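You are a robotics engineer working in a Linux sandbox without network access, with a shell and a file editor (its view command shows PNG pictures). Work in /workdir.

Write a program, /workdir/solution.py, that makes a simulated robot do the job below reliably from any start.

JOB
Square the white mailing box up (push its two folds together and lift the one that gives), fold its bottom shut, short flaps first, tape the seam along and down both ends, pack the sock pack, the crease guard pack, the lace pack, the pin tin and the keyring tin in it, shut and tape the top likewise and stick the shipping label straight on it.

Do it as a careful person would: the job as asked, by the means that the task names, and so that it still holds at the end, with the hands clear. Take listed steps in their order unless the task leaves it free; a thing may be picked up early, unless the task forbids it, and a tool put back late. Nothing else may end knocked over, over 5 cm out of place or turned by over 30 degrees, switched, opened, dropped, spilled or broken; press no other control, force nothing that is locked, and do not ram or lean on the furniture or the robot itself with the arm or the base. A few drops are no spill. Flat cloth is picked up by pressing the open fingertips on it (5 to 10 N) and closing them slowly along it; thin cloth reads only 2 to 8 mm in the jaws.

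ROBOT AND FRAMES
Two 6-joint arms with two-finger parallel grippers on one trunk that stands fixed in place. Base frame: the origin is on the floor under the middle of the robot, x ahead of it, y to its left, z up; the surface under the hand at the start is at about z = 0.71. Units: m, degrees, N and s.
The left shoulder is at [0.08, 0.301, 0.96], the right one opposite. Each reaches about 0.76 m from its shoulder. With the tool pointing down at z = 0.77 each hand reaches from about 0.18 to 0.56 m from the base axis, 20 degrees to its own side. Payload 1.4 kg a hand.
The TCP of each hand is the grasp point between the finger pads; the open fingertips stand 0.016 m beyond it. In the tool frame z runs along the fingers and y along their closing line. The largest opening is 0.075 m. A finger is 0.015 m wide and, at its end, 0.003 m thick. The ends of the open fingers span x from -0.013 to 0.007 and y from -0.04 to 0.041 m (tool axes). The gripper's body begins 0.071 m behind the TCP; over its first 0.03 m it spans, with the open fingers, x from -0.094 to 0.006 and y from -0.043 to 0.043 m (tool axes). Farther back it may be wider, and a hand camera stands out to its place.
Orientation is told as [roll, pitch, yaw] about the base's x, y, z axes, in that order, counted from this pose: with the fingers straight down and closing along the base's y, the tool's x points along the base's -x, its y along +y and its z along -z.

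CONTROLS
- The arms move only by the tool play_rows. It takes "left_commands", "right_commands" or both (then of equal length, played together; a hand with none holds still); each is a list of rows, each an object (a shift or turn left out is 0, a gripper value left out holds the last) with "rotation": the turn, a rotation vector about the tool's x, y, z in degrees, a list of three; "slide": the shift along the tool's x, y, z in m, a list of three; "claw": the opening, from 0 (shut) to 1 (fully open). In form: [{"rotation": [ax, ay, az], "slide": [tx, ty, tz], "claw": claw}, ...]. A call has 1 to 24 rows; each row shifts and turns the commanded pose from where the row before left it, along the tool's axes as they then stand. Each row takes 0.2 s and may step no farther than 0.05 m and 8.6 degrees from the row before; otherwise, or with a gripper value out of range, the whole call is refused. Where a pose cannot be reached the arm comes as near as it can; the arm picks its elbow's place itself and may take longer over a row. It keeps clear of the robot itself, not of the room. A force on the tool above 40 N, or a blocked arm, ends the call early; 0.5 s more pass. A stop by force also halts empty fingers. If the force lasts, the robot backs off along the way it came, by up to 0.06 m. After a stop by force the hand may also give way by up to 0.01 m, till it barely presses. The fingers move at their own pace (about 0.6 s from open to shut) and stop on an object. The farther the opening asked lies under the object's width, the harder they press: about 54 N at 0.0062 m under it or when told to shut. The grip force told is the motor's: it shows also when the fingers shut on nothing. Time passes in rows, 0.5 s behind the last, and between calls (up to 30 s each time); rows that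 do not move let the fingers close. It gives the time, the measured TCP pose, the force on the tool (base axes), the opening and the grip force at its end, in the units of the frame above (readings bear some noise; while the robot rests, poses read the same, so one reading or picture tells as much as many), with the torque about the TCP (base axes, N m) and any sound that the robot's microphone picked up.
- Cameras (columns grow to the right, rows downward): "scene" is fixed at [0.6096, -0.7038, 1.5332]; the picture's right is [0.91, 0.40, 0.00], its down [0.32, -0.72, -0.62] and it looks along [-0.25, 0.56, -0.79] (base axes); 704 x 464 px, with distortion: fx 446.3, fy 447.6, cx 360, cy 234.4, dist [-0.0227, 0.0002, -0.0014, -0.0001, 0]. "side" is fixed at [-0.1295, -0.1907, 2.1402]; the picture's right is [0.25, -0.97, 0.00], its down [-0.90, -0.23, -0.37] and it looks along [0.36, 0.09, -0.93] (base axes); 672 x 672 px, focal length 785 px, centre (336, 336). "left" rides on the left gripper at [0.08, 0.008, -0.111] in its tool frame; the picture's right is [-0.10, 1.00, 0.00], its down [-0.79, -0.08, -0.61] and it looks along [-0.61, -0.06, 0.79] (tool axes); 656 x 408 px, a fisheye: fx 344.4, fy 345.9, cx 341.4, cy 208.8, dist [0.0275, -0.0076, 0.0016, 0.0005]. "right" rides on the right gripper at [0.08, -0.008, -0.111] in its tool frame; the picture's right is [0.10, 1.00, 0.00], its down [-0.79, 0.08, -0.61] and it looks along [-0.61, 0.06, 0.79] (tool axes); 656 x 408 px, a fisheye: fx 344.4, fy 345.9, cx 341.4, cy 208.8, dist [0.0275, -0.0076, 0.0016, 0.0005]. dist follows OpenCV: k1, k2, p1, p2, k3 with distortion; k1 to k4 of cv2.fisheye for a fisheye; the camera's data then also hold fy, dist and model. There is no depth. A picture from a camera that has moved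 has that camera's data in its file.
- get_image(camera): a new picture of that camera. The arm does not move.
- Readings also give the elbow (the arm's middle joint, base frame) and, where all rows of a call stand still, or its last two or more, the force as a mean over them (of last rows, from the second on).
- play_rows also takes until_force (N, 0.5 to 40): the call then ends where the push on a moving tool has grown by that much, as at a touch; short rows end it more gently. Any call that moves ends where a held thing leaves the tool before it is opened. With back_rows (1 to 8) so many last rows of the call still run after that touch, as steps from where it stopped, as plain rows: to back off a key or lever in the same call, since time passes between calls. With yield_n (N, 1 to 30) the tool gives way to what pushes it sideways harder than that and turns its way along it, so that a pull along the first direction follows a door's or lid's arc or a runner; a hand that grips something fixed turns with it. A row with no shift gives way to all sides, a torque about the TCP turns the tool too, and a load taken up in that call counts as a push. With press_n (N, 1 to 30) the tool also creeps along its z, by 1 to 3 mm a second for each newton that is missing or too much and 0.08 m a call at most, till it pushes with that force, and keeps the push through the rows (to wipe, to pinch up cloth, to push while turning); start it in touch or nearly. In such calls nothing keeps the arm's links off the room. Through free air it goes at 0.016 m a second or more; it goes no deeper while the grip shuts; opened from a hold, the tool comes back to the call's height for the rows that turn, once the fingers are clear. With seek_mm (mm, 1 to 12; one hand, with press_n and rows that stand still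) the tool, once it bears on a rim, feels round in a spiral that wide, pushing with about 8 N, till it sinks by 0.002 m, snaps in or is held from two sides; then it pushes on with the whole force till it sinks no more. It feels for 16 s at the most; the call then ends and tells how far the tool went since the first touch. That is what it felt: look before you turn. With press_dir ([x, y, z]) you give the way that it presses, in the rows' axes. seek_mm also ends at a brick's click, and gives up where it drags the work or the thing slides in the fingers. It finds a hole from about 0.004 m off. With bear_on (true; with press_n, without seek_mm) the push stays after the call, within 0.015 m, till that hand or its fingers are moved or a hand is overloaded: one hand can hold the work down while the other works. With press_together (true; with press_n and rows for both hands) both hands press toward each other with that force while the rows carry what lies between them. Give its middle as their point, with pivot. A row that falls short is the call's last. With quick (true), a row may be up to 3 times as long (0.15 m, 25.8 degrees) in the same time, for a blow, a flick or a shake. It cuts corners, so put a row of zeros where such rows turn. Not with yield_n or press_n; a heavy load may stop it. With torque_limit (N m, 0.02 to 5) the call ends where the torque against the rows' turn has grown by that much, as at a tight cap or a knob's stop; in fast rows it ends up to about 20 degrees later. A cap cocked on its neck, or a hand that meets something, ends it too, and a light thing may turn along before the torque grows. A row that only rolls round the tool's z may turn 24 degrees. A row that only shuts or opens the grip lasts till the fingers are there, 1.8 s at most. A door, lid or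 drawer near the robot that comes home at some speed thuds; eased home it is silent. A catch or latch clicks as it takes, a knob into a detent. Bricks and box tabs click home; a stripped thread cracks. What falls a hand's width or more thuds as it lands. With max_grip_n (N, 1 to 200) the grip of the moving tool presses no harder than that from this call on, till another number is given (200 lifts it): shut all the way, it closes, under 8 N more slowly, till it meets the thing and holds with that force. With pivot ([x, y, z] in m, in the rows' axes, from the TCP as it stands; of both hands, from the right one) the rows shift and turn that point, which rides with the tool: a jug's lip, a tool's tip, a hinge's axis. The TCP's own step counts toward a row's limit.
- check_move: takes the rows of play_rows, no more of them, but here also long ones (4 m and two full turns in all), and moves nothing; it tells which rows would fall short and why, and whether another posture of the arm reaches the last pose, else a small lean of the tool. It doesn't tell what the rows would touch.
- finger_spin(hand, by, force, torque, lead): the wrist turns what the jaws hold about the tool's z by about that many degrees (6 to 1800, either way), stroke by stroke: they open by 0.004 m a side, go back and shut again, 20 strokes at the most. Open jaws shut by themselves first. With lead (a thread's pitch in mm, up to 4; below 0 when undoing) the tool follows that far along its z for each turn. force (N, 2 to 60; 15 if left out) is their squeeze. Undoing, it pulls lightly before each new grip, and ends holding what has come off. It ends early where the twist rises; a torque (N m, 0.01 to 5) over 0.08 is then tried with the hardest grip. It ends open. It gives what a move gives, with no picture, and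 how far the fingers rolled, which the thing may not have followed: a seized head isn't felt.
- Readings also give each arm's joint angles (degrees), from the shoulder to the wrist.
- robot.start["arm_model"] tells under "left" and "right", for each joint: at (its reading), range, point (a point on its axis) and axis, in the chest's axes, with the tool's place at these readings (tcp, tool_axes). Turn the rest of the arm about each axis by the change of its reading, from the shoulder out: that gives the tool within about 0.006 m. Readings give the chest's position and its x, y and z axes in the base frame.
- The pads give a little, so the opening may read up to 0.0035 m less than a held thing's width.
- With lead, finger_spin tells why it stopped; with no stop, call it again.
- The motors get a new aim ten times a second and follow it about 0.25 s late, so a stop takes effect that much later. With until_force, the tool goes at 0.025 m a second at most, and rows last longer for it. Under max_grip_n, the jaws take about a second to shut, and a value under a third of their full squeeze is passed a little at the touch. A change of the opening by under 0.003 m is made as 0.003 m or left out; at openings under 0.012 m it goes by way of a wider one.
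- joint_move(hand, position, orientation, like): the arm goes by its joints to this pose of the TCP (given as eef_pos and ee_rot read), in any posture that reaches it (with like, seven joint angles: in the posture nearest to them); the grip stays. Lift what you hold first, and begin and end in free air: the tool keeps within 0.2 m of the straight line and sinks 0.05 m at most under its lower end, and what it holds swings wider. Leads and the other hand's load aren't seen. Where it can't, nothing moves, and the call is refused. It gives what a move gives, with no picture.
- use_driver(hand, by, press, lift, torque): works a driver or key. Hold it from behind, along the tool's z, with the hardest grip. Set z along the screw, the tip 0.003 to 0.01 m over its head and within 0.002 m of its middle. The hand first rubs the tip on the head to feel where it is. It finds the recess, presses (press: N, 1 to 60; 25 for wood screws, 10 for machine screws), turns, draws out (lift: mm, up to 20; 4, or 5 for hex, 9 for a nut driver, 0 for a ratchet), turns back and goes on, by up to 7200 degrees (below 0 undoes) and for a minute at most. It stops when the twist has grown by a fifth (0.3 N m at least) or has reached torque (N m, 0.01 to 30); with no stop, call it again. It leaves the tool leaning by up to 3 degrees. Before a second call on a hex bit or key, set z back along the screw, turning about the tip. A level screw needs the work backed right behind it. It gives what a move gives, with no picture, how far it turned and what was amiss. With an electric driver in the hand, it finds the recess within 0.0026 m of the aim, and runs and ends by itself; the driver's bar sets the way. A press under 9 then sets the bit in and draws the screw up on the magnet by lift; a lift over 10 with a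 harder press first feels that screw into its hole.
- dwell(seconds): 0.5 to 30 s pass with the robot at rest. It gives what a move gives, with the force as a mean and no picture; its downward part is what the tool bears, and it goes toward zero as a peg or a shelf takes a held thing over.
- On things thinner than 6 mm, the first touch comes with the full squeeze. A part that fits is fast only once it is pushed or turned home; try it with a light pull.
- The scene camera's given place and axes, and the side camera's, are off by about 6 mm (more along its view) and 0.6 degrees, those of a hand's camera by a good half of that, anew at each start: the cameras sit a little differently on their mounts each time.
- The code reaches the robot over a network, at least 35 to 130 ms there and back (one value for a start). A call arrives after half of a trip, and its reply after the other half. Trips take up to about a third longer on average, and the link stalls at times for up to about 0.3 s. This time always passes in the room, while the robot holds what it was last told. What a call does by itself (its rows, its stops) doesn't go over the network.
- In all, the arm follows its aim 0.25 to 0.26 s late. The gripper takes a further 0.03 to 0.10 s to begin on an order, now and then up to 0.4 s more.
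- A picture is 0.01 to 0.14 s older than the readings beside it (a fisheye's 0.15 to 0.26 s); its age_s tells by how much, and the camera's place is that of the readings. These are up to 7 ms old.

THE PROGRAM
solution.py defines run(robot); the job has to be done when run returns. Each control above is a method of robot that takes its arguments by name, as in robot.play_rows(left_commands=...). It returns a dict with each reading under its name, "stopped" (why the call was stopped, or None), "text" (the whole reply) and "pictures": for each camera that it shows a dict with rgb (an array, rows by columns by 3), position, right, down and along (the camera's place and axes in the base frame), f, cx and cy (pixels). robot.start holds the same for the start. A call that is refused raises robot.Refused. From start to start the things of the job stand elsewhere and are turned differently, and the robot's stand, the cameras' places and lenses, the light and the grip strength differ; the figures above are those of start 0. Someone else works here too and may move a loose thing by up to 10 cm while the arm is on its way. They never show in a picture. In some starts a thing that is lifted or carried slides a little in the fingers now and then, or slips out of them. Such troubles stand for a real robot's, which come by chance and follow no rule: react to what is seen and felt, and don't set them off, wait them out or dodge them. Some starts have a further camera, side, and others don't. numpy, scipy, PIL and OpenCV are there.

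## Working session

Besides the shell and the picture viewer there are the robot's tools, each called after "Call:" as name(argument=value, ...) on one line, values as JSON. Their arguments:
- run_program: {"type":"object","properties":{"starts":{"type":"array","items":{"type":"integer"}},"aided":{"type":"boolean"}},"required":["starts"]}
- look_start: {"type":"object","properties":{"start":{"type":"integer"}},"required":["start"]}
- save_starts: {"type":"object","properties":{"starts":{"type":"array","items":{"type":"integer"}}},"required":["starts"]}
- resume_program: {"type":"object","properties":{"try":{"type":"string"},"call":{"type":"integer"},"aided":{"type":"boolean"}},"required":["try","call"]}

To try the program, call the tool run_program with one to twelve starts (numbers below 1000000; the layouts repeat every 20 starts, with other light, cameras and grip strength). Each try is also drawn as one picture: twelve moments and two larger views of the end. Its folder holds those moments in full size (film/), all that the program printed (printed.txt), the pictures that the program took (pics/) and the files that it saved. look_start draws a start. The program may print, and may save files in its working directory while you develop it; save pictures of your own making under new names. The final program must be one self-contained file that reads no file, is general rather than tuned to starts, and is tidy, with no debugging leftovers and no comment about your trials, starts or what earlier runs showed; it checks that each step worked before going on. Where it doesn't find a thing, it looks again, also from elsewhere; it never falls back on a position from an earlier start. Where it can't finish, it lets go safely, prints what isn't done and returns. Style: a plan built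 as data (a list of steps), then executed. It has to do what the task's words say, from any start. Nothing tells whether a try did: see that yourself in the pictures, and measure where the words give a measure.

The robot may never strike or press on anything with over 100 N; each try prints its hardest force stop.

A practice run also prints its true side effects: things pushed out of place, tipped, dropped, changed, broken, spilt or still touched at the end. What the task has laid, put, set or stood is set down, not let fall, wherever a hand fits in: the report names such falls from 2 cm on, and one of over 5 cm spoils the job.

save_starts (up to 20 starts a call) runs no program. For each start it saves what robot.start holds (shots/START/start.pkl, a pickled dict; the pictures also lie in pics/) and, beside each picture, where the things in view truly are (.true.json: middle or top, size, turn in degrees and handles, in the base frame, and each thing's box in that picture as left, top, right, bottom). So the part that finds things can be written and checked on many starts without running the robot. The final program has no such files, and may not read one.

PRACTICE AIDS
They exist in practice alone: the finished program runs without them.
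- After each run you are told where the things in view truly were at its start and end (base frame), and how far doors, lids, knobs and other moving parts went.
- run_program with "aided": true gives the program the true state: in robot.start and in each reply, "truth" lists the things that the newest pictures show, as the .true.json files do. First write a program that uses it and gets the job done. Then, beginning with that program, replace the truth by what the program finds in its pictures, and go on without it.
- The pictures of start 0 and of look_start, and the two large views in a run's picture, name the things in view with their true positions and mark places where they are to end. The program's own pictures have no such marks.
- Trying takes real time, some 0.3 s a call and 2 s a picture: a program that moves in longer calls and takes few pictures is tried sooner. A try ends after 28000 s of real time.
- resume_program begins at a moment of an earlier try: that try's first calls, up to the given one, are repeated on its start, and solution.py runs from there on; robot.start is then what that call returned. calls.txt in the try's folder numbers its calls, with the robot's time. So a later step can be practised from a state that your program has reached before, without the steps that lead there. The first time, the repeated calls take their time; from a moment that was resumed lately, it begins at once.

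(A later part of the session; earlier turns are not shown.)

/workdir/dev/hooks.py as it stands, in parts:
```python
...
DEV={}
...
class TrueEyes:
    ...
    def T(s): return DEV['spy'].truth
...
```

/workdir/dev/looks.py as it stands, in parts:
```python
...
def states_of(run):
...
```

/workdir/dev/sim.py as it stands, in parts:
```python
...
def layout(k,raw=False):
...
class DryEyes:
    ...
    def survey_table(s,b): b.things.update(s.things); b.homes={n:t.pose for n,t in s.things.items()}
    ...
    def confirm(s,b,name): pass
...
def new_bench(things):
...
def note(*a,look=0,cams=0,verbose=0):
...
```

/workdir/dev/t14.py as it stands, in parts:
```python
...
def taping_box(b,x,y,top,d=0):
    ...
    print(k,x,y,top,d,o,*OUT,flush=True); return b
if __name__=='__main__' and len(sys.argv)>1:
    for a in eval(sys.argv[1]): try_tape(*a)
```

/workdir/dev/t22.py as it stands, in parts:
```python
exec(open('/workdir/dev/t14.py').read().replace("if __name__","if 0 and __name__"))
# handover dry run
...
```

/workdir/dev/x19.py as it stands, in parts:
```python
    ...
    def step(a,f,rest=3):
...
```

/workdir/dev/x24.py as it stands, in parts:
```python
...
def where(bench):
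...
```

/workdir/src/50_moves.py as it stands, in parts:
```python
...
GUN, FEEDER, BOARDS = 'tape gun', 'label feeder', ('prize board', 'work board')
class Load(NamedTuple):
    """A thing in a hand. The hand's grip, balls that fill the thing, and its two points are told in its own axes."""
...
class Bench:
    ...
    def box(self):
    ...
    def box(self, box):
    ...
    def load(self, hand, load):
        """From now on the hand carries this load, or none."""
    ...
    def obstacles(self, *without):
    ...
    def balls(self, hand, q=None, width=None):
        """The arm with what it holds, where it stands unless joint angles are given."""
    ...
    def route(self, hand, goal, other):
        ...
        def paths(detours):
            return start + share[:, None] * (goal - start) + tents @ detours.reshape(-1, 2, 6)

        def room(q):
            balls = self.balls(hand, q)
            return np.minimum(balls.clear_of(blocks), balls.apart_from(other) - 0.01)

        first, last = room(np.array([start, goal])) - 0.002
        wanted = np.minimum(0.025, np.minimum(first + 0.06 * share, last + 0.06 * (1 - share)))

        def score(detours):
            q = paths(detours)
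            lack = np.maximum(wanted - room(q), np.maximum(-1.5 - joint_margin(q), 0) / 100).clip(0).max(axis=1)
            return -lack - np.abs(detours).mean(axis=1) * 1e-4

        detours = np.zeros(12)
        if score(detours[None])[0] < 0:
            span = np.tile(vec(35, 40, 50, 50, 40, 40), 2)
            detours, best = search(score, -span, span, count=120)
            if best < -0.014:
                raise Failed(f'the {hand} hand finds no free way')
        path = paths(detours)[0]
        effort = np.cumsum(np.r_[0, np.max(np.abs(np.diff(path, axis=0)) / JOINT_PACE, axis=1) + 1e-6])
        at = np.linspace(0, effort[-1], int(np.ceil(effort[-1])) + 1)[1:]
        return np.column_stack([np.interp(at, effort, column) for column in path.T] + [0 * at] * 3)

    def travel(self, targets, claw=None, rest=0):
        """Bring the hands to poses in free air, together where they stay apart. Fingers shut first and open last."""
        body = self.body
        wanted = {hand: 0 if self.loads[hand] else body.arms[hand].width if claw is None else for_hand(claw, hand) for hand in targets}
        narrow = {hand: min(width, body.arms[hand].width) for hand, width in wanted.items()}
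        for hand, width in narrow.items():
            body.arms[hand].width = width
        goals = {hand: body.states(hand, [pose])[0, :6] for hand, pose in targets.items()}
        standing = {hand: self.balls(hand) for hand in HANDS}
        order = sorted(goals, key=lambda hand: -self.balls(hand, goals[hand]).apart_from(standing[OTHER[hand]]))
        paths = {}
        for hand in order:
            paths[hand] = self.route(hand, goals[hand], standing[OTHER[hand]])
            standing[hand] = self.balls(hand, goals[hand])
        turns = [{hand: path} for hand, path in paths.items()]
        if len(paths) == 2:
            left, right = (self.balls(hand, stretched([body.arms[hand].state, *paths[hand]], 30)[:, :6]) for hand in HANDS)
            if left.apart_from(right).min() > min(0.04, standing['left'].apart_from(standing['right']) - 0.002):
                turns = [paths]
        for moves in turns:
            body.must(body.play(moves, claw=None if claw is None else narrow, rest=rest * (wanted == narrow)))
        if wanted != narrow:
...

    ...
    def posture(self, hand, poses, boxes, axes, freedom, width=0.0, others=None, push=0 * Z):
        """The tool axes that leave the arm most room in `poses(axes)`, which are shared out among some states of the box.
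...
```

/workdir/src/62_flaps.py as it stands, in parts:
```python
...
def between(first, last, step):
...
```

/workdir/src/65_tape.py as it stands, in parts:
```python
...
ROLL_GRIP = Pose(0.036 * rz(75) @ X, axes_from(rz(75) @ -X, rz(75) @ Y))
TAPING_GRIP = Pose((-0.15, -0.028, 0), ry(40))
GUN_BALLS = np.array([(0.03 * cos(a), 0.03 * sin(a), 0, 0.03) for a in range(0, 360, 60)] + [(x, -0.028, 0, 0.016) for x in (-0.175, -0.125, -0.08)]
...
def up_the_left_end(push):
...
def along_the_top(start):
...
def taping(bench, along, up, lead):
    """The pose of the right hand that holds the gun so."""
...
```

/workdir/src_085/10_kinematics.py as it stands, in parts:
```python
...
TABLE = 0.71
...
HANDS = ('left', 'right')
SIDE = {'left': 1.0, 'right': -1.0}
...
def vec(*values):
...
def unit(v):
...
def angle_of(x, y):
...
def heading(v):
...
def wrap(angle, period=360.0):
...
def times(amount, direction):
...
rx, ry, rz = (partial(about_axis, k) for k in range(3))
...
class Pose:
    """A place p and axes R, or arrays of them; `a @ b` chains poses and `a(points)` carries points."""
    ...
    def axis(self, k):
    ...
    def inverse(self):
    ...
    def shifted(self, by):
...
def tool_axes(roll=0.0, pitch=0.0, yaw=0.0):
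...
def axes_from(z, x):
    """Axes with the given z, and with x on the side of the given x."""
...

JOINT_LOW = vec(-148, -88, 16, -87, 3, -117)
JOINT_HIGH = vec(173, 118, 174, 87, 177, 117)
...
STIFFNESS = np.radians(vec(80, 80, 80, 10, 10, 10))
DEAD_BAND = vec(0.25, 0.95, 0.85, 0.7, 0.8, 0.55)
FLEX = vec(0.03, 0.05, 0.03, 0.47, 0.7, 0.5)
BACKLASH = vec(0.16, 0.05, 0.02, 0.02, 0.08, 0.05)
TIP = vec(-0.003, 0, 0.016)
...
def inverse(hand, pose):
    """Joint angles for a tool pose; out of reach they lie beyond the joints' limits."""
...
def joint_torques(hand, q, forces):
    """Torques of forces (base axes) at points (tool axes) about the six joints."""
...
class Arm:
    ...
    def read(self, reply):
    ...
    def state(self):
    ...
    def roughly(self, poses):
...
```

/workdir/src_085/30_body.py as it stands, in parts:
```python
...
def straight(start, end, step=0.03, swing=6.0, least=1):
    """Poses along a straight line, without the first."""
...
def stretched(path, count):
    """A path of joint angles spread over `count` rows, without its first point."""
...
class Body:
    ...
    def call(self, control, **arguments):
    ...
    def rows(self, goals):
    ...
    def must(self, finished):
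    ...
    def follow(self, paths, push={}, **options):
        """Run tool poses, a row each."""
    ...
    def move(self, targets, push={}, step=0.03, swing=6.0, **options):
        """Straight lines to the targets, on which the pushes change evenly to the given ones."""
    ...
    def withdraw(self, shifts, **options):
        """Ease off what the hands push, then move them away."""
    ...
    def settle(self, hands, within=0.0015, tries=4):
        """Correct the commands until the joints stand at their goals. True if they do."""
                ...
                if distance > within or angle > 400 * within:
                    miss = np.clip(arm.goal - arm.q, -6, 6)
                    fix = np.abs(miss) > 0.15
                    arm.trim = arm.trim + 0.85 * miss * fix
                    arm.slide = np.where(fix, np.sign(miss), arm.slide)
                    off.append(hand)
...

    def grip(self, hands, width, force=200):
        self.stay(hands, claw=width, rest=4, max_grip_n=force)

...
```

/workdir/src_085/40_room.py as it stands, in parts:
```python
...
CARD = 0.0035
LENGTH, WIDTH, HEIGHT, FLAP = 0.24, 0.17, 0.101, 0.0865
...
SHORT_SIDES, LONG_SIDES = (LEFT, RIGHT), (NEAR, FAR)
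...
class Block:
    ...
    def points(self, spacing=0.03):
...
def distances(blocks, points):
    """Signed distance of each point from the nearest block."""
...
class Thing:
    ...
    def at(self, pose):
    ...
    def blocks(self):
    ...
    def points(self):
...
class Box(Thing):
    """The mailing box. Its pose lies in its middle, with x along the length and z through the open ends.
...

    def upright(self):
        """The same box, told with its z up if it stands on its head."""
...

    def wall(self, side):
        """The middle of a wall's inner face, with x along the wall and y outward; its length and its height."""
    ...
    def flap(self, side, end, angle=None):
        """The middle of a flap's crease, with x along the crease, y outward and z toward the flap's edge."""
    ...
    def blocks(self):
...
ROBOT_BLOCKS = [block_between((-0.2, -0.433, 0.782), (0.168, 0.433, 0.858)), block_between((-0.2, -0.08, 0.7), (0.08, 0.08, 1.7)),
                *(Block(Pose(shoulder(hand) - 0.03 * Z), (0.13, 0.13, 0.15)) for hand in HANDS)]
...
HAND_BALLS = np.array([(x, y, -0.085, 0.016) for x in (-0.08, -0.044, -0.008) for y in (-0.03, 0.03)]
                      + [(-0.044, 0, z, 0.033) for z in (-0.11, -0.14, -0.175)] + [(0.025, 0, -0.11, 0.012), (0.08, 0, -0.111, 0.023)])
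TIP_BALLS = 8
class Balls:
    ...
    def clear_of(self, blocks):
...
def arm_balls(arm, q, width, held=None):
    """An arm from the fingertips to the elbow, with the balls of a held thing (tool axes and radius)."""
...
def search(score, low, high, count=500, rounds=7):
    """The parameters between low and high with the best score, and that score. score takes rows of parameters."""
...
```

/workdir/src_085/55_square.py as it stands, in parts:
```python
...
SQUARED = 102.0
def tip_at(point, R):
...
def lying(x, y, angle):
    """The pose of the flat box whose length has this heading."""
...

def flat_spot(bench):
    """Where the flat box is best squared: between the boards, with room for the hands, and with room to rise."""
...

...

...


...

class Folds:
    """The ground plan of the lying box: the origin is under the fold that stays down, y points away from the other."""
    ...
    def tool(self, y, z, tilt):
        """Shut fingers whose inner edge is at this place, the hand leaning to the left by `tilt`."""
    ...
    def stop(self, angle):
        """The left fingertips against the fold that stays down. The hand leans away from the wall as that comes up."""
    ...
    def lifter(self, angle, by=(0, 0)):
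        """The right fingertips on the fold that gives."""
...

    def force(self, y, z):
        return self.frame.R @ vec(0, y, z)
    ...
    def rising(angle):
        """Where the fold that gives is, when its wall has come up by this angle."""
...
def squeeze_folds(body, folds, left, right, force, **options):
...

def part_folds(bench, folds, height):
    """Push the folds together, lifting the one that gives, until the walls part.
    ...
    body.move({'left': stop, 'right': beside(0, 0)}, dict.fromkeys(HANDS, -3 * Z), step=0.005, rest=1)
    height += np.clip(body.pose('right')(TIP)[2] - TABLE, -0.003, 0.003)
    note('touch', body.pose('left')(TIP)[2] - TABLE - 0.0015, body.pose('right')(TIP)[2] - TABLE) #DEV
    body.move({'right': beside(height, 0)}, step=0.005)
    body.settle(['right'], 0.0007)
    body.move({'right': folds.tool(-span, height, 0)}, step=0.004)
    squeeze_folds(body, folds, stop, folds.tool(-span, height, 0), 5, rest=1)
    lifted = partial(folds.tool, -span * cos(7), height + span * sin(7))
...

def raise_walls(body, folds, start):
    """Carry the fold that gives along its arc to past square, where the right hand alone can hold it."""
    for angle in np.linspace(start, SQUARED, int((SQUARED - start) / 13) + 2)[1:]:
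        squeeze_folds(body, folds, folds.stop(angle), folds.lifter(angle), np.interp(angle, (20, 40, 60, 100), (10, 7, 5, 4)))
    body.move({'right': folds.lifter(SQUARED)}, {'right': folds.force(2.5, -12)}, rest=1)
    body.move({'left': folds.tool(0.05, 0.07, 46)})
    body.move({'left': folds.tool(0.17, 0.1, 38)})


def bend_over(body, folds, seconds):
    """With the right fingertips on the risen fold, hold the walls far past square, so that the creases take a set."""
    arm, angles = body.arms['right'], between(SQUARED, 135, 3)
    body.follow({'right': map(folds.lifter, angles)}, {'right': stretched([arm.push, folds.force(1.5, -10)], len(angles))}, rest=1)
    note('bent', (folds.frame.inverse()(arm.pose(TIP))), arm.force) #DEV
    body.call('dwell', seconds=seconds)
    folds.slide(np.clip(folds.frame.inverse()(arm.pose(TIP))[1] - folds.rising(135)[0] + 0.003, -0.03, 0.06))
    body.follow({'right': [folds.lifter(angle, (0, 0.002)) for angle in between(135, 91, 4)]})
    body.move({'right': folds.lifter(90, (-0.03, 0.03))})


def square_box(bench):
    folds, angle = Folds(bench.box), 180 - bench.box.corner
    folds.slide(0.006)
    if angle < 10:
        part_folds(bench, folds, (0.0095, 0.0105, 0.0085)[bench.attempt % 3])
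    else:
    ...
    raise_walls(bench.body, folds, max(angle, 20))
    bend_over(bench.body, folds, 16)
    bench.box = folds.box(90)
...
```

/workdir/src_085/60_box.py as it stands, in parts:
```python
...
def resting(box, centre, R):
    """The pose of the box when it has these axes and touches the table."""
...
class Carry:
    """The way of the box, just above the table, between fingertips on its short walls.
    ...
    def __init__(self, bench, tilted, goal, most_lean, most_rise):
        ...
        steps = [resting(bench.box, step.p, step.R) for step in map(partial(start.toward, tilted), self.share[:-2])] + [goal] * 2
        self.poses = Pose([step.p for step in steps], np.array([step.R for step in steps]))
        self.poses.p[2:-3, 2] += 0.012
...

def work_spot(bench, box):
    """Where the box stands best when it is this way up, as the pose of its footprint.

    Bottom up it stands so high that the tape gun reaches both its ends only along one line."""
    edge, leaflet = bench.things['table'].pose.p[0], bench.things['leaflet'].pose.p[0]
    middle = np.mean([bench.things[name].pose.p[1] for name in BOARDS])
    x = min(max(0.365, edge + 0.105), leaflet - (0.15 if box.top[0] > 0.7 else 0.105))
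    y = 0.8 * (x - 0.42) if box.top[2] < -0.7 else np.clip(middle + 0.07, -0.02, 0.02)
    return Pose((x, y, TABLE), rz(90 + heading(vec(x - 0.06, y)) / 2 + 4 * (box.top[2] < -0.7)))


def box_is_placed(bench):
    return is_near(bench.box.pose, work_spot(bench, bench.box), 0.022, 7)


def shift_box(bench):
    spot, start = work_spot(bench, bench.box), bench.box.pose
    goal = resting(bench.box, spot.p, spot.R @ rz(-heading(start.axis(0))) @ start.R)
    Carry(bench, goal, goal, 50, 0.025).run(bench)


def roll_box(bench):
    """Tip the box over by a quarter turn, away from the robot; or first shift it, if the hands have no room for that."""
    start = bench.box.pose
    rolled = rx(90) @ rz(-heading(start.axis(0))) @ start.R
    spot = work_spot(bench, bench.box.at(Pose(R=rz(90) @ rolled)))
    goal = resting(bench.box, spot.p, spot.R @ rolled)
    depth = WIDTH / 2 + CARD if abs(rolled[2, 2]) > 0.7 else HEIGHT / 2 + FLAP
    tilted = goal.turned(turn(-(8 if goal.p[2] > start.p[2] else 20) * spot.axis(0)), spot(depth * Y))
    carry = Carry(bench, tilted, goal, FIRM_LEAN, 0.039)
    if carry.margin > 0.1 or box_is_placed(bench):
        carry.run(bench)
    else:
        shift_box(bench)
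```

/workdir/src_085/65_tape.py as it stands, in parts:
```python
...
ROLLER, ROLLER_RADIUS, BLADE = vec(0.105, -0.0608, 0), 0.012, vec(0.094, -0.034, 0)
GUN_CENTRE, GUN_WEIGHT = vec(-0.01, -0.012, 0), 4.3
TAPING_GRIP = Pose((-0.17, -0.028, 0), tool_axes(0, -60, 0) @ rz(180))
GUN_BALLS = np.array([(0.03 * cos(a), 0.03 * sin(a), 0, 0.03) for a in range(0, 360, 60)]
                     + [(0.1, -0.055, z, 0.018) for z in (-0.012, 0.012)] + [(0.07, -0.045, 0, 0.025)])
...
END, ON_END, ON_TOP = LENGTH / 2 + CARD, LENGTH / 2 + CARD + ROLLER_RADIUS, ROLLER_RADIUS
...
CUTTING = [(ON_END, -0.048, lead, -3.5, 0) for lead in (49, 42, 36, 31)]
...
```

View /workdir/view/a.png

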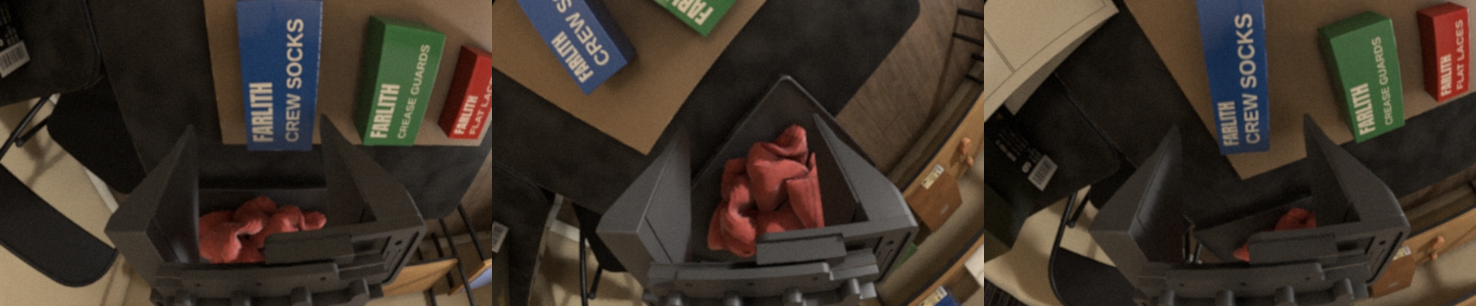

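```bash
cd /workdir && python3 - <<'E'
def sub(f,a,b):
    s=open(f).read(); assert s.count(a)==1,(f,a,s.count(a)); open(f,'w').write(s.replace(a,b))
sub('src/10_kinematics.py',"JOINT_LOW = vec(-148, -88, 16, -87, 3, -117)","JOINT_LOW = vec(-148, -88, 28, -87, 3, -117)")
sub('src/10_kinematics.py',"DEAD_BAND = vec(0.25, 0.95, 0.85, 0.7, 0.8, 0.55)\n","DEAD_BAND = vec(0.3, 0.92, 0.8, 0.62, 0.7, 0.55)\nMOST_TRIM = vec(2, 2, 2, 6, 6, 6)\n")
sub('src/30_body.py',"""                    miss = np.clip(arm.goal - arm.q, -6, 6)
                    fix = np.abs(miss) > 0.15
                    arm.trim = arm.trim + 0.85 * miss * fix
""","""                    miss = arm.goal - arm.q
                    fix = np.abs(miss) > 0.15
                    arm.trim = np.clip(arm.trim + np.where(miss * arm.slide > 0, 0.85, 0.2) * miss * fix, -MOST_TRIM, MOST_TRIM)
""")
sub('src/30_body.py',"""    def grip(self, hands""","""    def insist(self, targets):
        \"\"\"Shift the goals until hands that drag something along have come to their targets.\"\"\"
        for _ in range(3):
            errors = {hand: (pose(TIP) - self.pose(hand)(TIP)) * (1, 1, 0) for hand, pose in targets.items()}
            note('insist', *(error * 1000 for error in errors.values()), verbose=1) #DEV
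            if max(map(np.linalg.norm, errors.values())) > 0.0035:
                self.move({hand: self.goal(hand).shifted(np.clip(0.8 * error, -0.015, 0.015)) for hand, error in errors.items()},
                          {hand: self.arms[hand].push for hand in targets}, step=0.005, rest=2)

    def grip(self, hands""")
sub('src/50_moves.py',"""            body.arms[hand].width = width
""","""            body.arms[hand].width, body.arms[hand].trim = width, np.zeros(6)
""")
sub('src/50_moves.py',"wanted = np.minimum(0.025, np.minimum(first + 0.06 * share, last + 0.06 * (1 - share)))","wanted = np.minimum(0.032, np.minimum(first + 0.09 * share, last + 0.09 * (1 - share)))")
sub('src/50_moves.py',"if best < -0.014:","if best < -0.02:")
sub('src/40_room.py',"[(0.025, 0, -0.11, 0.012), (0.08, 0, -0.111, 0.023)])","[(x, 0, -0.11, 0.013) for x in (0.01, 0.03, 0.05)]\n                      + [(0.08, 0, -0.111, 0.023)])")

s=open('src/55_square.py').read()
a=s.index('def flat_spot'); z=s.index('class Folds')
s=s[:a]+'''def flat_spots(bench):
    """A score for places (x, y, heading) of the flat box: it wants room between the boards, for the hands, and to rise."""
    boards = [Block(block.pose, 2 * block.half + Z) for name in BOARDS for block in bench.things[name].blocks()]
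    leaflet, edge, things = bench.things['leaflet'].blocks(), bench.things['table'].pose.p[0], bench.obstacles('box', 'table', *BOARDS)
    flat = Box(lying(0, 0, 90), 178)
    folds, inside = Folds(flat), flat.pose.inverse()
    outline = inside(np.vstack([flat.points(), folds.frame(times(vec(0.015, -LENGTH - WIDTH - 0.015), Y))]) * (1, 1, 0) + TABLE * Z)
    risen = inside(folds.box(90).points())
    tools = {'left': inside @ folds.stop(SQUARED), 'right': inside @ folds.tool(-LENGTH - WIDTH - 0.014, 0, 0)}

    def score(rows):
        poses = lying(*rows.T[..., None])
        rooms = [distances(boards + leaflet, poses(outline)), distances(ROBOT_BLOCKS + leaflet, poses(risen)) + 0.006]
        rooms += [bench.balls(hand, bench.body.arms[hand].roughly(poses @ tool), 0).clear_of(things) + 0.004 for hand, tool in tools.items()]
        x, y, angle = rows.T
        facing = 90 + angle_of(x - 0.06, y + WIDTH / 2) / 2
        room = sum(np.minimum(part.min(axis=1) / 0.018, 1) for part in rooms)
        return room - 10 * np.abs(x - max(0.35, edge + 0.1)) - 5 * np.abs(y + 0.1) - np.abs(angle - facing) / 30

    return score, search(score, (0.27, -0.22, 82), (0.47, 0.1, 100), count=80)


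def is_near(pose, goal, distance, angle):
    return np.linalg.norm((pose.p - goal.p)[:2]) < distance and abs(wrap(heading(pose.axis(0)) - heading(goal.axis(0)))) < angle


def flat_box_is_placed(bench):
    pose = bench.box.pose
    if bench.box.corner < 170:
        return True
    score, (place, best) = flat_spots(bench)
    return is_near(pose, lying(*place), 0.008, 2.5) or score(vec(*pose.p[:2], heading(pose.axis(0)))[None])[0] > best - 0.45


def drag_box(bench):
    """Slide the flat box over the table under the fingertips of both hands."""
    body, start, goal = bench.body, bench.box.pose, lying(*flat_spots(bench)[1][0])
    ahead = np.clip(0.37 - (start.p[0] + goal.p[0]) / 2, -0.1, 0.1)
    tips = {hand: tip_at(start((0.11 * SIDE[hand], 0.002, ahead)), rz(heading(start.axis(0)) - 90) @ tool_axes(-8 * SIDE[hand])) for hand in HANDS}
    bench.travel({hand: tip.shifted(0.04 * Z) for hand, tip in tips.items()}, claw=0)
    confirm(bench, 'box')
    body.move(tips, step=0.012)
    body.move(tips, dict.fromkeys(HANDS, -5 * Z), rest=1)
    shifts = [lying(*step.p[:2], heading(step.axis(0))) @ lying(*start.p[:2], heading(start.axis(0))).inverse() for step in straight(start, goal, 0.008, 2, least=4)]
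    paths = {hand: [shift @ tip.shifted(body.arms[hand].miss * (1, 1, 0)) for shift in shifts] for hand, tip in tips.items()}
    body.must(body.follow(paths, {hand: 1.6 * unit(path[-1].p - path[0].p + 1e-6) - 5 * Z for hand, path in paths.items()}, rest=2))
    body.insist({hand: path[-1] for hand, path in paths.items()})
    body.move({hand: path[-1] for hand, path in paths.items()}, dict.fromkeys(HANDS, -5 * Z))
    body.withdraw(dict.fromkeys(HANDS, 0.04 * Z))
    bench.box = bench.box.at(goal)


'''+s[z:]
a=s.index('def raise_walls'); z=s.index('def square_box')
s=s[:a]+'''def raise_walls(body, folds, start):
    """Carry the fold that gives along its arc to past square, where the right hand alone can hold it for a moment."""
    for angle in np.linspace(start, SQUARED, int((SQUARED - start) / 13) + 2)[1:]:
        squeeze_folds(body, folds, folds.stop(angle), folds.lifter(angle), np.interp(angle, (20, 40, 60, 100), (10, 7, 5, 4)))
    body.move({'right': folds.lifter(SQUARED)}, {'right': folds.force(2.5, -12)}, rest=1)
    for place in (0.05, 0.07, 46), (0.08, 0.2, 35), (-0.05, 0.205, 10):
        body.move({'left': folds.tool(*place)})


def bend_over(body, folds, seconds):
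    """With the left fingertips on the upper wall, hold the box far past square, so that its creases take a set."""
    pushes, angles = {'left': folds.force(1.5, -10), 'right': 0 * Z}, between(SQUARED, 135, 3)
    body.move({'left': folds.presser(SQUARED)}, step=0.01)
    body.move({'left': folds.presser(SQUARED)}, {'left': folds.force(1, -8)}, rest=1)
    body.follow({'left': map(folds.presser, angles), 'right': map(folds.lifter, angles)},
                {hand: stretched([body.arms[hand].push, push], len(angles)) for hand, push in pushes.items()}, rest=1)
    note('bent', *(body.arms[hand].miss * 1000 for hand in HANDS), body.arms['left'].force) #DEV
    body.move({'right': folds.lifter(90, (-0.04, 0.02))})
    body.call('dwell', seconds=seconds)
    angles = between(135, 95, 4)
    body.follow({'left': map(folds.presser, angles)}, {'left': stretched([pushes['left'], -2 * Z, 0 * Z], len(angles))})
    body.move({'left': folds.presser(90).shifted(0.04 * Z)}, step=0.015)


'''+s[z:]
s=s.replace('''    def force(self, y, z):''','''    def presser(self, angle):
        """The left fingertips on the upper wall."""
        return self.frame @ tip_at(vec(0, *self.rising(angle) + (0.15, CARD)), tool_axes(-10))

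    def force(self, y, z):''')
s=s.replace("bend_over(bench.body, folds, 16)","bend_over(bench.body, folds, 14)")
s=s.replace('''    body.move({'right': beside(height, 0)}, step=0.005)
    body.settle(['right'], 0.0007)
    body.move({'right': folds.tool(-span, height, 0)}, step=0.004)
    squeeze_folds''','''    body.move({'right': folds.tool(-span - 0.006, height, 0)}, step=0.004)
    body.settle(['right'], 0.001)
    for _ in range(4):
        body.move({'right': folds.tool(-span, height, 0)}, step=0.003, rest=1)
        note('height', body.pose('right')(TIP)[2] - TABLE - wanted, verbose=1) #DEV
        error = TABLE + wanted - body.pose('right')(TIP)[2]
        if abs(error) < 0.0008:
            break
        height += 0.8 * error
    squeeze_folds''')
s=s.replace("def part_folds(bench, folds, height):","def part_folds(bench, folds, wanted):").replace("    height += np.clip(body.pose('right')(TIP)[2] - TABLE, -0.003, 0.003)","    height = wanted = wanted + np.clip(body.pose('right')(TIP)[2] - TABLE, -0.003, 0.003)")
open('src/55_square.py','w').write(s)
E
cat > /tmp/b10.py <<'E'
exec(open('/workdir/dev/looks.py').read())
import re
for r in 101,102,103,105,106,107,109,110,112,115,117:
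    run='085_start%d'%r; txt=open('runs/%s/printed.txt'%run).read(); S=states_of(run)
    for m in re.finditer(r'MARK square_the_box_up#\d call (\d+).*\n\s+touch \S+ (\S+)\n((?:\s+press.*\n)+)(.*)',txt):
        n0=int(m[1]); B={n:S[n][1]() for n in range(n0,n0+30) if n in S}; ks=sorted(B)
        k=[n for n in ks if abs(np.linalg.norm(B[n].body.arms['right'].push)-5)<.05][0]; k2=ks[ks.index(k)+1]
        z=lambda n:(B[n].body.arms['right'].pose(TIP)[2]-TABLE-float(m[2]))*1000
        print(r,'z before %.1f pressed %.1f'%(z(k),z(k2)),'touch %.1f'%(float(m[2])*1000),'presses',m[3].count('press'),m[4][-22:] if 'square' in m[4] else 'ok')
E
python3 /tmp/b10.py
```

```text
101 z before 9.1 pressed 8.7 touch -0.0 presses 1  slipped off the folds
101 z before 11.0 pressed 10.2 touch 0.0 presses 2 ok
102 z before 12.2 pressed 13.7 touch 1.1 presses 1  slipped off the folds
103 z before 12.1 pressed 12.1 touch 0.1 presses 1  slipped off the folds
103 z before 11.9 pressed 12.6 touch -0.1 presses 1  slipped off the folds
103 z before 9.0 pressed 8.5 touch 0.2 presses 2 ok
105 z before 7.6 pressed 7.3 touch 1.1 presses 2 ok
106 z before 9.1 pressed 8.6 touch 0.2 presses 2 ok
107 z before 7.0 pressed 6.2 touch 0.1 presses 5 the folds did not give
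107 z before 10.2 pressed 9.4 touch 0.0 presses 2 ok
109 z before 10.7 pressed 10.4 touch 0.7 presses 3 ok
110 z before 8.3 pressed 7.8 touch 2.3 presses 2 ok
112 z before 10.6 pressed 11.0 touch 0.2 presses 3 ok
115 z before 9.4 pressed 9.4 touch 1.6 presses 2 ok
117 z before 11.0 pressed 11.5 touch -0.3 presses 2 ok
```

```bash
cd /workdir && cat > dev/t23.py <<'E'
exec(open('/workdir/dev/t14.py').read().replace("if __name__","if 0 and __name__"))
th=layout(0); b=new_bench(th); DryEyes(th).survey_table(b)
b.load('right',Load(GUN,TAPING_GRIP,.023,GUN_BALLS,GUN_WEIGHT,GUN_CENTRE,ROLLER)); arm=b.body.arms['right']
legs=[(-ON_END-.03,-.04,13,0,0)]+ONTO_THE_LEFT_END[-1:]+up_the_left_end(5)+along_the_top(.02-END)+DOWN_THE_RIGHT_END+CUTTING+[(ON_END+.03,-.04,40,0,0)]
L=np.array(legs).T
for top in 0,1:
  for x in .345,.365,.39,.415:
    for yaw in 80,85,90,95,100,105:
        o=''
        for y in -.08,-.05,-.02,.01,.04:
            taping_box(b,x,y,top); b.box=b.box.at(Pose(b.box.pose.p,rz(yaw)))
            P=taping(b,*L[:3]); q=arm.roughly(P); push=L[4][:,None]*Z-L[3][:,None]*b.box.pose.axis(0)
            c=q-joint_torques('right',q,arm.carried+[(arm.contact,-push[:,None])])/STIFFNESS
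            m=np.minimum(q-JOINT_LOW,JOINT_HIGH-q); mc=np.minimum(c-JOINT_LOW,JOINT_HIGH-c); m=np.minimum(m,mc); i=np.unravel_index(m.argmin(),m.shape)
            k=min(arm_balls(arm,v,.022).clear_of(ROBOT_BLOCKS).min() for v in (q,c))
            o+=' | %3.0f(l%02d j%d) k%3.0f'%(m.min(),*i,k*1000)
        print(top,x,yaw,o)
E
python3 dev/t23.py
```

```text
0 0.345 80  |   8(l01 j3) k 18 |  -0(l00 j2) k  9 | -44(l00 j2) k  9 | -59(l00 j2) k  9 | -70(l00 j2) k  9
0 0.345 85  |   8(l24 j4) k 47 |   8(l24 j4) k 36 | -30(l00 j2) k 34 | -51(l00 j2) k 34 | -64(l00 j2) k 34
0 0.345 90  |   8(l24 j4) k 45 |   8(l26 j4) k 38 |   5(l00 j2) k 31 | -41(l00 j2) k 29 | -57(l00 j2) k 34
0 0.345 95  |   8(l24 j4) k 44 |   8(l24 j4) k 35 |  10(l24 j4) k 30 | -22(l00 j2) k 23 | -49(l00 j2) k 28
0 0.345 100  |   8(l24 j4) k 42 |   8(l24 j4) k 36 |   9(l24 j4) k 27 |   9(l00 j2) k 21 | -38(l00 j2) k 22
0 0.345 105  |   6(l24 j3) k 41 |   8(l24 j4) k 33 |   9(l24 j4) k 26 |  11(l24 j4) k 22 |  -5(l00 j2) k 16
0 0.365 80  |   8(l24 j4) k 33 | -20(l00 j2) k 27 | -48(l00 j2) k 27 | -62(l00 j2) k 27 | -72(l00 j2) k 27
0 0.365 85  |   8(l24 j4) k 57 |   9(l00 j2) k 48 | -36(l00 j2) k 46 | -54(l00 j2) k 48 | -66(l00 j2) k 45
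0 0.365 90  |   8(l26 j4) k 54 |   9(l24 j4) k 47 |  -2(l00 j2) k 40 | -45(l00 j2) k 41 | -60(l00 j2) k 42
0 0.365 95  |   8(l24 j4) k 53 |   9(l24 j4) k 45 |  11(l24 j4) k 38 | -32(l00 j2) k 36 | -52(l00 j2) k 41
0 0.365 100  |   8(l24 j4) k 52 |   8(l24 j4) k 43 |  10(l24 j4) k 37 |   3(l00 j2) k 30 | -42(l00 j2) k 28
0 0.365 105  |   8(l24 j4) k 51 |   8(l24 j4) k 44 |   9(l24 j4) k 35 |  11(l24 j4) k 29 | -26(l00 j2) k 25
0 0.39 80  |   9(l00 j2) k 55 | -35(l00 j2) k 51 | -53(l00 j2) k 51 | -65(l00 j2) k 50 | -75(l00 j2) k 50
0 0.39 85  |   9(l25 j4) k 66 |  -0(l00 j2) k 58 | -44(l00 j2) k 58 | -58(l00 j2) k 59 | -69(l00 j2) k 58
0 0.39 90  |   9(l24 j4) k 65 |  11(l24 j4) k 56 | -28(l00 j2) k 54 | -50(l00 j2) k 57 | -63(l00 j2) k 56
0 0.39 95  |   8(l24 j4) k 63 |  10(l24 j4) k 56 |   6(l00 j2) k 49 | -40(l00 j2) k 45 | -56(l00 j2) k 53
0 0.39 100  |   8(l24 j4) k 63 |   9(l24 j4) k 54 |  11(l24 j4) k 47 | -11(l00 j2) k 40 | -48(l00 j2) k 47
0 0.39 105  |   8(l24 j4) k 63 |   8(l24 j4) k 54 |  10(l24 j4) k 47 |  10(l00 j2) k 39 | -36(l00 j2) k 39
0 0.415 80  |  -3(l00 j2) k 75 | -44(l00 j2) k 72 | -58(l00 j2) k 71 | -69(l00 j2) k 71 | -78(l00 j2) k 70
0 0.415 85  |  11(l25 j4) k 75 | -30(l00 j2) k 71 | -50(l00 j2) k 75 | -63(l00 j2) k 71 | -73(l00 j2) k 73
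0 0.415 90  |  10(l24 j4) k 73 |   5(l00 j2) k 66 | -39(l00 j2) k 62 | -55(l00 j2) k 69 | -67(l00 j2) k 69
0 0.415 95  |   9(l24 j4) k 74 |  11(l24 j4) k 65 |  -9(l00 j2) k 57 | -47(l00 j2) k 64 | -60(l00 j2) k 66
0 0.415 100  |   9(l24 j4) k 72 |  10(l24 j4) k 65 |  10(l00 j2) k 57 | -35(l00 j2) k 55 | -53(l00 j2) k 62
0 0.415 105  |   8(l24 j4) k 73 |   9(l26 j4) k 64 |  11(l26 j4) k 56 |  -0(l00 j2) k 50 | -44(l00 j2) k 54
1 0.345 80  |   8(l24 j4) k  1 |   8(l24 j4) k -4 |  10(l24 j4) k -8 |   9(l00 j2) k-11 | -41(l00 j2) k-11
1 0.345 85  |   8(l25 j4) k 26 |   8(l26 j4) k 21 |  10(l25 j4) k 17 |  14(l26 j4) k 15 |  -9(l00 j2) k 15
1 0.345 90  |   8(l24 j4) k 47 |   8(l26 j4) k 38 |  10(l24 j4) k 34 |  13(l24 j4) k 25 |  12(l00 j2) k 20
1 0.345 95  |   8(l24 j4) k 43 |   8(l24 j4) k 36 |  10(l26 j4) k 29 |  13(l24 j4) k 23 |  17(l24 j4) k 19
1 0.345 100  |   8(l24 j4) k 42 |   8(l24 j4) k 35 |   9(l24 j4) k 27 |  12(l24 j4) k 23 |  15(l25 j4) k 16
1 0.345 105  |   8(l24 j4) k 42 |   8(l24 j4) k 33 |   9(l24 j4) k 28 |  11(l24 j4) k 20 |  14(l24 j4) k 16
1 0.365 80  |   8(l24 j4) k 17 |   9(l24 j4) k 13 |  12(l24 j4) k  9 |   3(l00 j2) k  8 | -46(l00 j2) k  4
1 0.365 85  |   8(l24 j4) k 43 |   9(l24 j4) k 38 |  12(l26 j4) k 36 |  16(l25 j4) k 35 | -30(l00 j2) k 26
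1 0.365 90  |   8(l24 j4) k 54 |   9(l24 j4) k 47 |  12(l25 j4) k 40 |  15(l24 j4) k 34 |   7(l00 j2) k 28
1 0.365 95  |   8(l24 j4) k 54 |   9(l24 j4) k 45 |  11(l24 j4) k 39 |  14(l24 j4) k 31 |  18(l24 j4) k 28
1 0.365 100  |   8(l24 j4) k 51 |   8(l24 j4) k 45 |  10(l24 j4) k 36 |  13(l24 j4) k 31 |  16(l24 j4) k 24
1 0.365 105  |   8(l25 j4) k 51 |   8(l24 j4) k 44 |   9(l24 j4) k 35 |  11(l24 j4) k 30 |  15(l24 j4) k 23
1 0.39 80  |  10(l25 j4) k 38 |  12(l24 j4) k 35 |  16(l25 j4) k 33 | -24(l00 j2) k 22 | -51(l00 j2) k 10
1 0.39 85  |   9(l25 j4) k 66 |  12(l24 j4) k 58 |  15(l24 j4) k 52 |  10(l00 j2) k 45 | -39(l00 j2) k 41
1 0.39 90  |   9(l24 j4) k 64 |  11(l24 j4) k 58 |  14(l24 j4) k 49 |  18(l24 j4) k 44 |  -4(l00 j2) k 40
1 0.39 95  |   8(l24 j4) k 63 |  10(l24 j4) k 55 |  12(l24 j4) k 48 |  16(l24 j4) k 42 |  13(l00 j2) k 35
1 0.39 100  |   8(l24 j4) k 64 |   9(l24 j4) k 54 |  11(l26 j4) k 48 |  14(l24 j4) k 40 |  18(l24 j4) k 36
1 0.39 105  |   8(l24 j4) k 63 |   8(l24 j4) k 55 |  10(l24 j4) k 46 |  12(l24 j4) k 41 |  16(l24 j4) k 33
1 0.415 80  |  12(l24 j4) k 61 |  15(l24 j4) k 59 |  10(l00 j2) k 51 | -38(l00 j2) k 35 | -57(l00 j2) k 25
1 0.415 85  |  11(l26 j4) k 75 |  14(l24 j4) k 67 |  18(l24 j4) k 60 |  -2(l00 j2) k 56 | -47(l00 j2) k 55
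1 0.415 90  |  10(l26 j4) k 75 |  13(l24 j4) k 66 |  16(l24 j4) k 60 |  14(l00 j2) k 52 | -33(l00 j2) k 51
1 0.415 95  |   9(l24 j4) k 73 |  11(l24 j4) k 66 |  14(l24 j4) k 57 |  18(l24 j4) k 52 |   5(l00 j2) k 45
1 0.415 100  |   9(l24 j4) k 72 |  10(l24 j4) k 65 |  12(l24 j4) k 57 |  15(l24 j4) k 50 |  18(l00 j2) k 43
1 0.415 105  |   8(l26 j4) k 74 |   9(l25 j4) k 64 |  11(l24 j4) k 58 |  13(l24 j4) k 49 |  16(l24 j4) k 45
```

```bash
cd /workdir && cat > dev/t24.py <<'E'
exec(open('/workdir/dev/t23.py').read().split('for top in')[0])
for gx,pitch in (-.15,40),(-.15,32),(-.15,25),(-.135,40),(-.135,32),(-.135,25):
    b.load('right',Load(GUN,Pose((gx,-.028,0),ry(pitch)),.023,GUN_BALLS,GUN_WEIGHT,GUN_CENTRE,ROLLER)); o=''
    for top,x,y,yaw in (0,.345,0,99),(0,.365,-.04,90),(0,.365,-.08,88),(0,.415,-.04,95),(1,.345,.01,92),(1,.365,-.04,88),(1,.415,0,90):
            taping_box(b,x,y,top); b.box=b.box.at(Pose(b.box.pose.p,rz(yaw)))
            P=taping(b,*L[:3]); q=arm.roughly(P); push=L[4][:,None]*Z-L[3][:,None]*b.box.pose.axis(0)
            c=q-joint_torques('right',q,arm.carried+[(arm.contact,-push[:,None])])/STIFFNESS
            m=np.minimum(q-JOINT_LOW,JOINT_HIGH-q); mc=np.minimum(c-JOINT_LOW,JOINT_HIGH-c); m=np.minimum(m,mc); i=np.unravel_index(m.argmin(),m.shape)
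            k=min(arm_balls(arm,v,.022).clear_of(ROBOT_BLOCKS).min() for v in (q,c))
            o+=' | e%3.0f w%3.0f o%3.0f k%3.0f'%(m[:,2].min(),m[:,4].min(),m[:,[0,1,3,5]].min(),k*1000)
    print(gx,pitch,o)
print(q[[0,8,14,20,24,28]].round())
E
python3 dev/t24.py
```

```text
-0.15 40  | e 13 w 11 o 17 k 24 | e 14 w 10 o 14 k 44 | e 29 w  8 o 19 k 55 | e 11 w 12 o 21 k 62 | e 28 w 13 o 29 k 24 | e 33 w 10 o 34 k 47 | e 20 w 18 o 31 k 54
-0.15 32  | e 29 w 14 o 30 k 15 | e 29 w 12 o 26 k 36 | e 40 w  8 o 30 k 46 | e 29 w 16 o 36 k 56 | e 18 w 17 o 40 k 17 | e 23 w 13 o 44 k 36 | e 27 w 24 o 44 k 48
-0.15 25  | e 33 w 19 o 42 k  7 | e 30 w 17 o 38 k 28 | e 35 w 11 o 41 k 39 | e 40 w 21 o 49 k 48 | e 10 w 23 o 46 k  6 | e 15 w 17 o 46 k 23 | e 20 w 29 o 39 k 40
-0.135 40  | e 19 w 12 o 21 k 23 | e 20 w 11 o 18 k 43 | e 34 w  9 o 22 k 54 | e 18 w 14 o 26 k 61 | e 24 w 15 o 33 k 23 | e 29 w 11 o 37 k 46 | e 24 w 21 o 35 k 53
-0.135 32  | e 33 w 16 o 34 k 14 | e 33 w 14 o 30 k 35 | e 41 w 10 o 34 k 45 | e 33 w 18 o 40 k 55 | e 15 w 20 o 43 k 16 | e 20 w 15 o 48 k 36 | e 24 w 27 o 47 k 47
-0.135 25  | e 30 w 21 o 46 k  6 | e 26 w 19 o 42 k 27 | e 31 w 13 o 45 k 39 | e 40 w 23 o 53 k 47 | e  7 w 24 o 40 k -0 | e 12 w 20 o 46 k 12 | e 18 w 29 o 35 k 40
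[[ 62.  33.  73.  23. 139.  46.]
 [ 42.  -7. 128. -11. 113.  52.]
 [ 19. -21. 144. -15.  91.  47.]
 [-14. -22. 145. -13.  58.  39.]
 [-27.  -3. 154. -41.  44.  45.]
 [-12. -15. 153. -27.  63.  35.]]
```

```bash
cd /workdir && python3 - <<'E'
def sub(f,a,b):
    s=open(f).read(); assert s.count(a)==1,(f,a,s.count(a)); open(f,'w').write(s.replace(a,b))
sub('src/65_tape.py',"Pose((-0.15, -0.028, 0), ry(40))","Pose((-0.145, -0.028, 0), ry(35))")
s=open('src/60_box.py').read()
a=s.index('def work_spot'); z=s.index('def roll_box')
s=s[:a]+'''def work_spot(bench, box):
    """Where the box stands best when it is this way up, as the pose of its footprint.

    Bottom up it stands so high that the tape gun reaches its left end only if that is near enough."""
    edge, leaflet = bench.things['table'].pose.p[0], bench.things['leaflet'].pose.p[0]
    left, right = (bench.things[name].points()[:, 1] for name in BOARDS)
    x = min(max(0.365, edge + 0.105), leaflet - (0.15 if box.top[0] > 0.7 else 0.11))
    bottom_up = box.top[2] < -0.7
    y = np.clip(np.clip(-0.04 * bottom_up, right.max() + 0.135, left.min() - 0.135), -0.075 if bottom_up else -0.045, 0.01)
    turned = max(heading(vec(x - 0.06, y)) / 2, -2, bottom_up * (220 * (y + 0.03) + 100 * (x - 0.365)))
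    return Pose((x, y, TABLE), rz(90 + turned))


def can_be_led(box):
    return box.pose.R[2, 2] > 0.7 and all(abs(box.flaps[side, 1]) < 15 for side in SHORT_SIDES + LONG_SIDES)


def box_is_placed(bench):
    box = bench.box
    return is_near(box.pose, work_spot(bench, box), 0.022, 7) and not (can_be_led(box) and abs(box.corner - 90) > 6)


def lead_box(bench, goal):
    """Pinch both upper short flaps, and so bring the open box to its goal and back into square."""
    body, box = bench.body, bench.box
    steps = [box.pose, *straight(box.pose, goal, 0.012, 3, least=5)]
    boxes = [box.at(step).sheared(corner) for step, corner in zip(steps, np.linspace(box.corner, 90 + (90 - box.corner) / 5, len(steps)))]
    paths = {}
    for hand, side in zip(HANDS, SHORT_SIDES):
        edges = stacked([state.flap(side, 1) @ Pose((FLAP - 0.008) * Z) for state in boxes])
        axes = bench.posture(hand, lambda axes: edges[[0, -1]] @ Pose(R=axes), [boxes[0], boxes[-1]], axes_from(-Z, -side[0] * X), (45, 0, 0), 0.04)
        paths[hand] = edges @ Pose(R=axes)
    starts, ends = ({hand: path[at] for hand, path in paths.items()} for at in (0, -1))
    bench.travel({hand: start.shifted(0.05 * Z) for hand, start in starts.items()}, claw=0.045)
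    confirm(bench, 'box')
    body.move(starts, step=0.012)
    body.grip(HANDS, 0, 30)
    body.move({hand: start.shifted(0.012 * Z) for hand, start in starts.items()}, step=0.006)
    body.must(body.follow({hand: path.shifted(0.012 * Z) for hand, path in paths.items()}, rest=2))
    body.insist(ends)
    body.move({hand: body.goal(hand).shifted(-0.012 * Z) for hand in HANDS}, step=0.005, rest=1)
    body.move(ends, step=0.005)
    body.grip(HANDS, 0.03)
    body.move({hand: end.shifted(0.05 * Z) for hand, end in ends.items()}, step=0.015)
    bench.box = boxes[-1].sheared(90.0)


def shift_box(bench):
    spot, start = work_spot(bench, bench.box), bench.box.pose
    goal = resting(bench.box, spot.p, spot.R @ rz(-heading(start.axis(0))) @ start.R)
    if can_be_led(bench.box):
        lead_box(bench, goal)
    else:
        Carry(bench, goal, goal, 50, 0.025).run(bench)


'''+s[z:]
s=s.replace("self.poses = Pose([step.p for step in steps], np.array([step.R for step in steps]))","self.poses = stacked(steps)")
open('src/60_box.py','w').write(s)
sub('src/40_room.py','''    def upright(self):''','''    def sheared(self, corner):
        other = copy(self)
        other.corner = corner
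        return other

    def upright(self):''')
E
sed -n 1,148p src/10_kinematics.py | grep -v '^$'
```

```text
from contextlib import suppress
from copy import copy
from functools import partial
from typing import Callable, NamedTuple
import cv2
import numpy as np
import scipy.sparse as sparse
from scipy.optimize import least_squares
from scipy.sparse.csgraph import connected_components
from scipy.spatial.transform import Rotation
cv2.setNumThreads(1)
# ---------------------------------------------------------------- geometry (m, degrees)
TABLE = 0.71
X, Y, Z = np.eye(3)
HANDS = ('left', 'right')
SIDE = {'left': 1.0, 'right': -1.0}
OTHER = {'left': 'right', 'right': 'left'}
class Failed(Exception):
    """A step did not reach its aim."""
def vec(*values):
    return np.array(values, float)
def unit(v):
    return v / np.linalg.norm(v, axis=-1, keepdims=True)
def sin(angle):
    return np.sin(np.radians(angle))
def cos(angle):
    return np.cos(np.radians(angle))
def angle_of(x, y):
    return np.degrees(np.arctan2(y, x))
def heading(v):
    return angle_of(v[..., 0], v[..., 1])
def wrap(angle, period=360.0):
    return (angle + period / 2) % period - period / 2
def triple(*parts):
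    """Vectors from their components, any of which may be an array."""
    return np.stack(np.broadcast_arrays(*parts), axis=-1).astype(float)
def times(amount, direction):
    return np.asarray(amount, float)[..., None] * direction
def dot(a, b):
    return np.sum(a * b, axis=-1)
def cross(a, b):
    return a[..., [1, 2, 0]] * b[..., [2, 0, 1]] - a[..., [2, 0, 1]] * b[..., [1, 2, 0]]
def rotated(R, v):
    return (R @ np.asarray(v, float)[..., None])[..., 0]
def about_axis(k, angle):
    i, j = (k + 1) % 3, (k + 2) % 3
    R = np.zeros(np.shape(angle) + (3, 3))
    R[..., k, k] = 1
    R[..., i, i] = R[..., j, j] = cos(angle)
    R[..., j, i] = sin(angle)
    R[..., i, j] = -R[..., j, i]
    return R
rx, ry, rz = (partial(about_axis, k) for k in range(3))
def turn(rotation_vector):
    return Rotation.from_rotvec(rotation_vector, degrees=True).as_matrix()
def turn_vector(R):
    return Rotation.from_matrix(R).as_rotvec(degrees=True)
class Pose:
    """A place p and axes R, or arrays of them; `a @ b` chains poses and `a(points)` carries points."""
    def __init__(self, p=(0, 0, 0), R=np.eye(3)):
        self.p, self.R = np.array(p, float), R
    def __matmul__(self, other):
        return Pose(self(other.p), self.R @ other.R)
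    def __call__(self, points):
        return rotated(self.R, points) + self.p
    def __getitem__(self, index):
        shape = np.broadcast_shapes(self.p.shape[:-1], self.R.shape[:-2])
        return Pose(np.broadcast_to(self.p, shape + (3,))[index], np.broadcast_to(self.R, shape + (3, 3))[index])
    def axis(self, k):
        return self.R[..., k]
    def inverse(self):
        back = np.swapaxes(self.R, -1, -2)
        return Pose(-rotated(back, self.p), back)
    def shifted(self, by):
        return Pose(self.p + by, self.R)
    def turned(self, R, about):
        return Pose(about + rotated(R, self.p - about), R @ self.R)
    def toward(self, other, share):
        return Pose(self.p + share * (other.p - self.p), self.R @ turn(share * turn_vector(self.R.T @ other.R)))
    def gap(self, other):
        angle = np.degrees(np.arccos(np.clip((np.sum(self.R * other.R) - 1) / 2, -1, 1)))
        return np.linalg.norm(self.p - other.p), angle
def joined(*poses):
    """Arrays of poses, one after the other along their last axis."""
    parts = [pose[:] for pose in poses]
    return Pose(np.concatenate([part.p for part in parts], axis=-2), np.concatenate([part.R for part in parts], axis=-3))
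def tool_axes(roll=0.0, pitch=0.0, yaw=0.0):
    return rz(yaw) @ ry(pitch) @ rx(roll) @ np.diag([-1.0, 1.0, -1.0])
def axes_from(z, x):
    """Axes with the given z, and with x on the side of the given x."""
    z = unit(np.asarray(z, float))
    y = unit(cross(z, np.asarray(x, float)))
```

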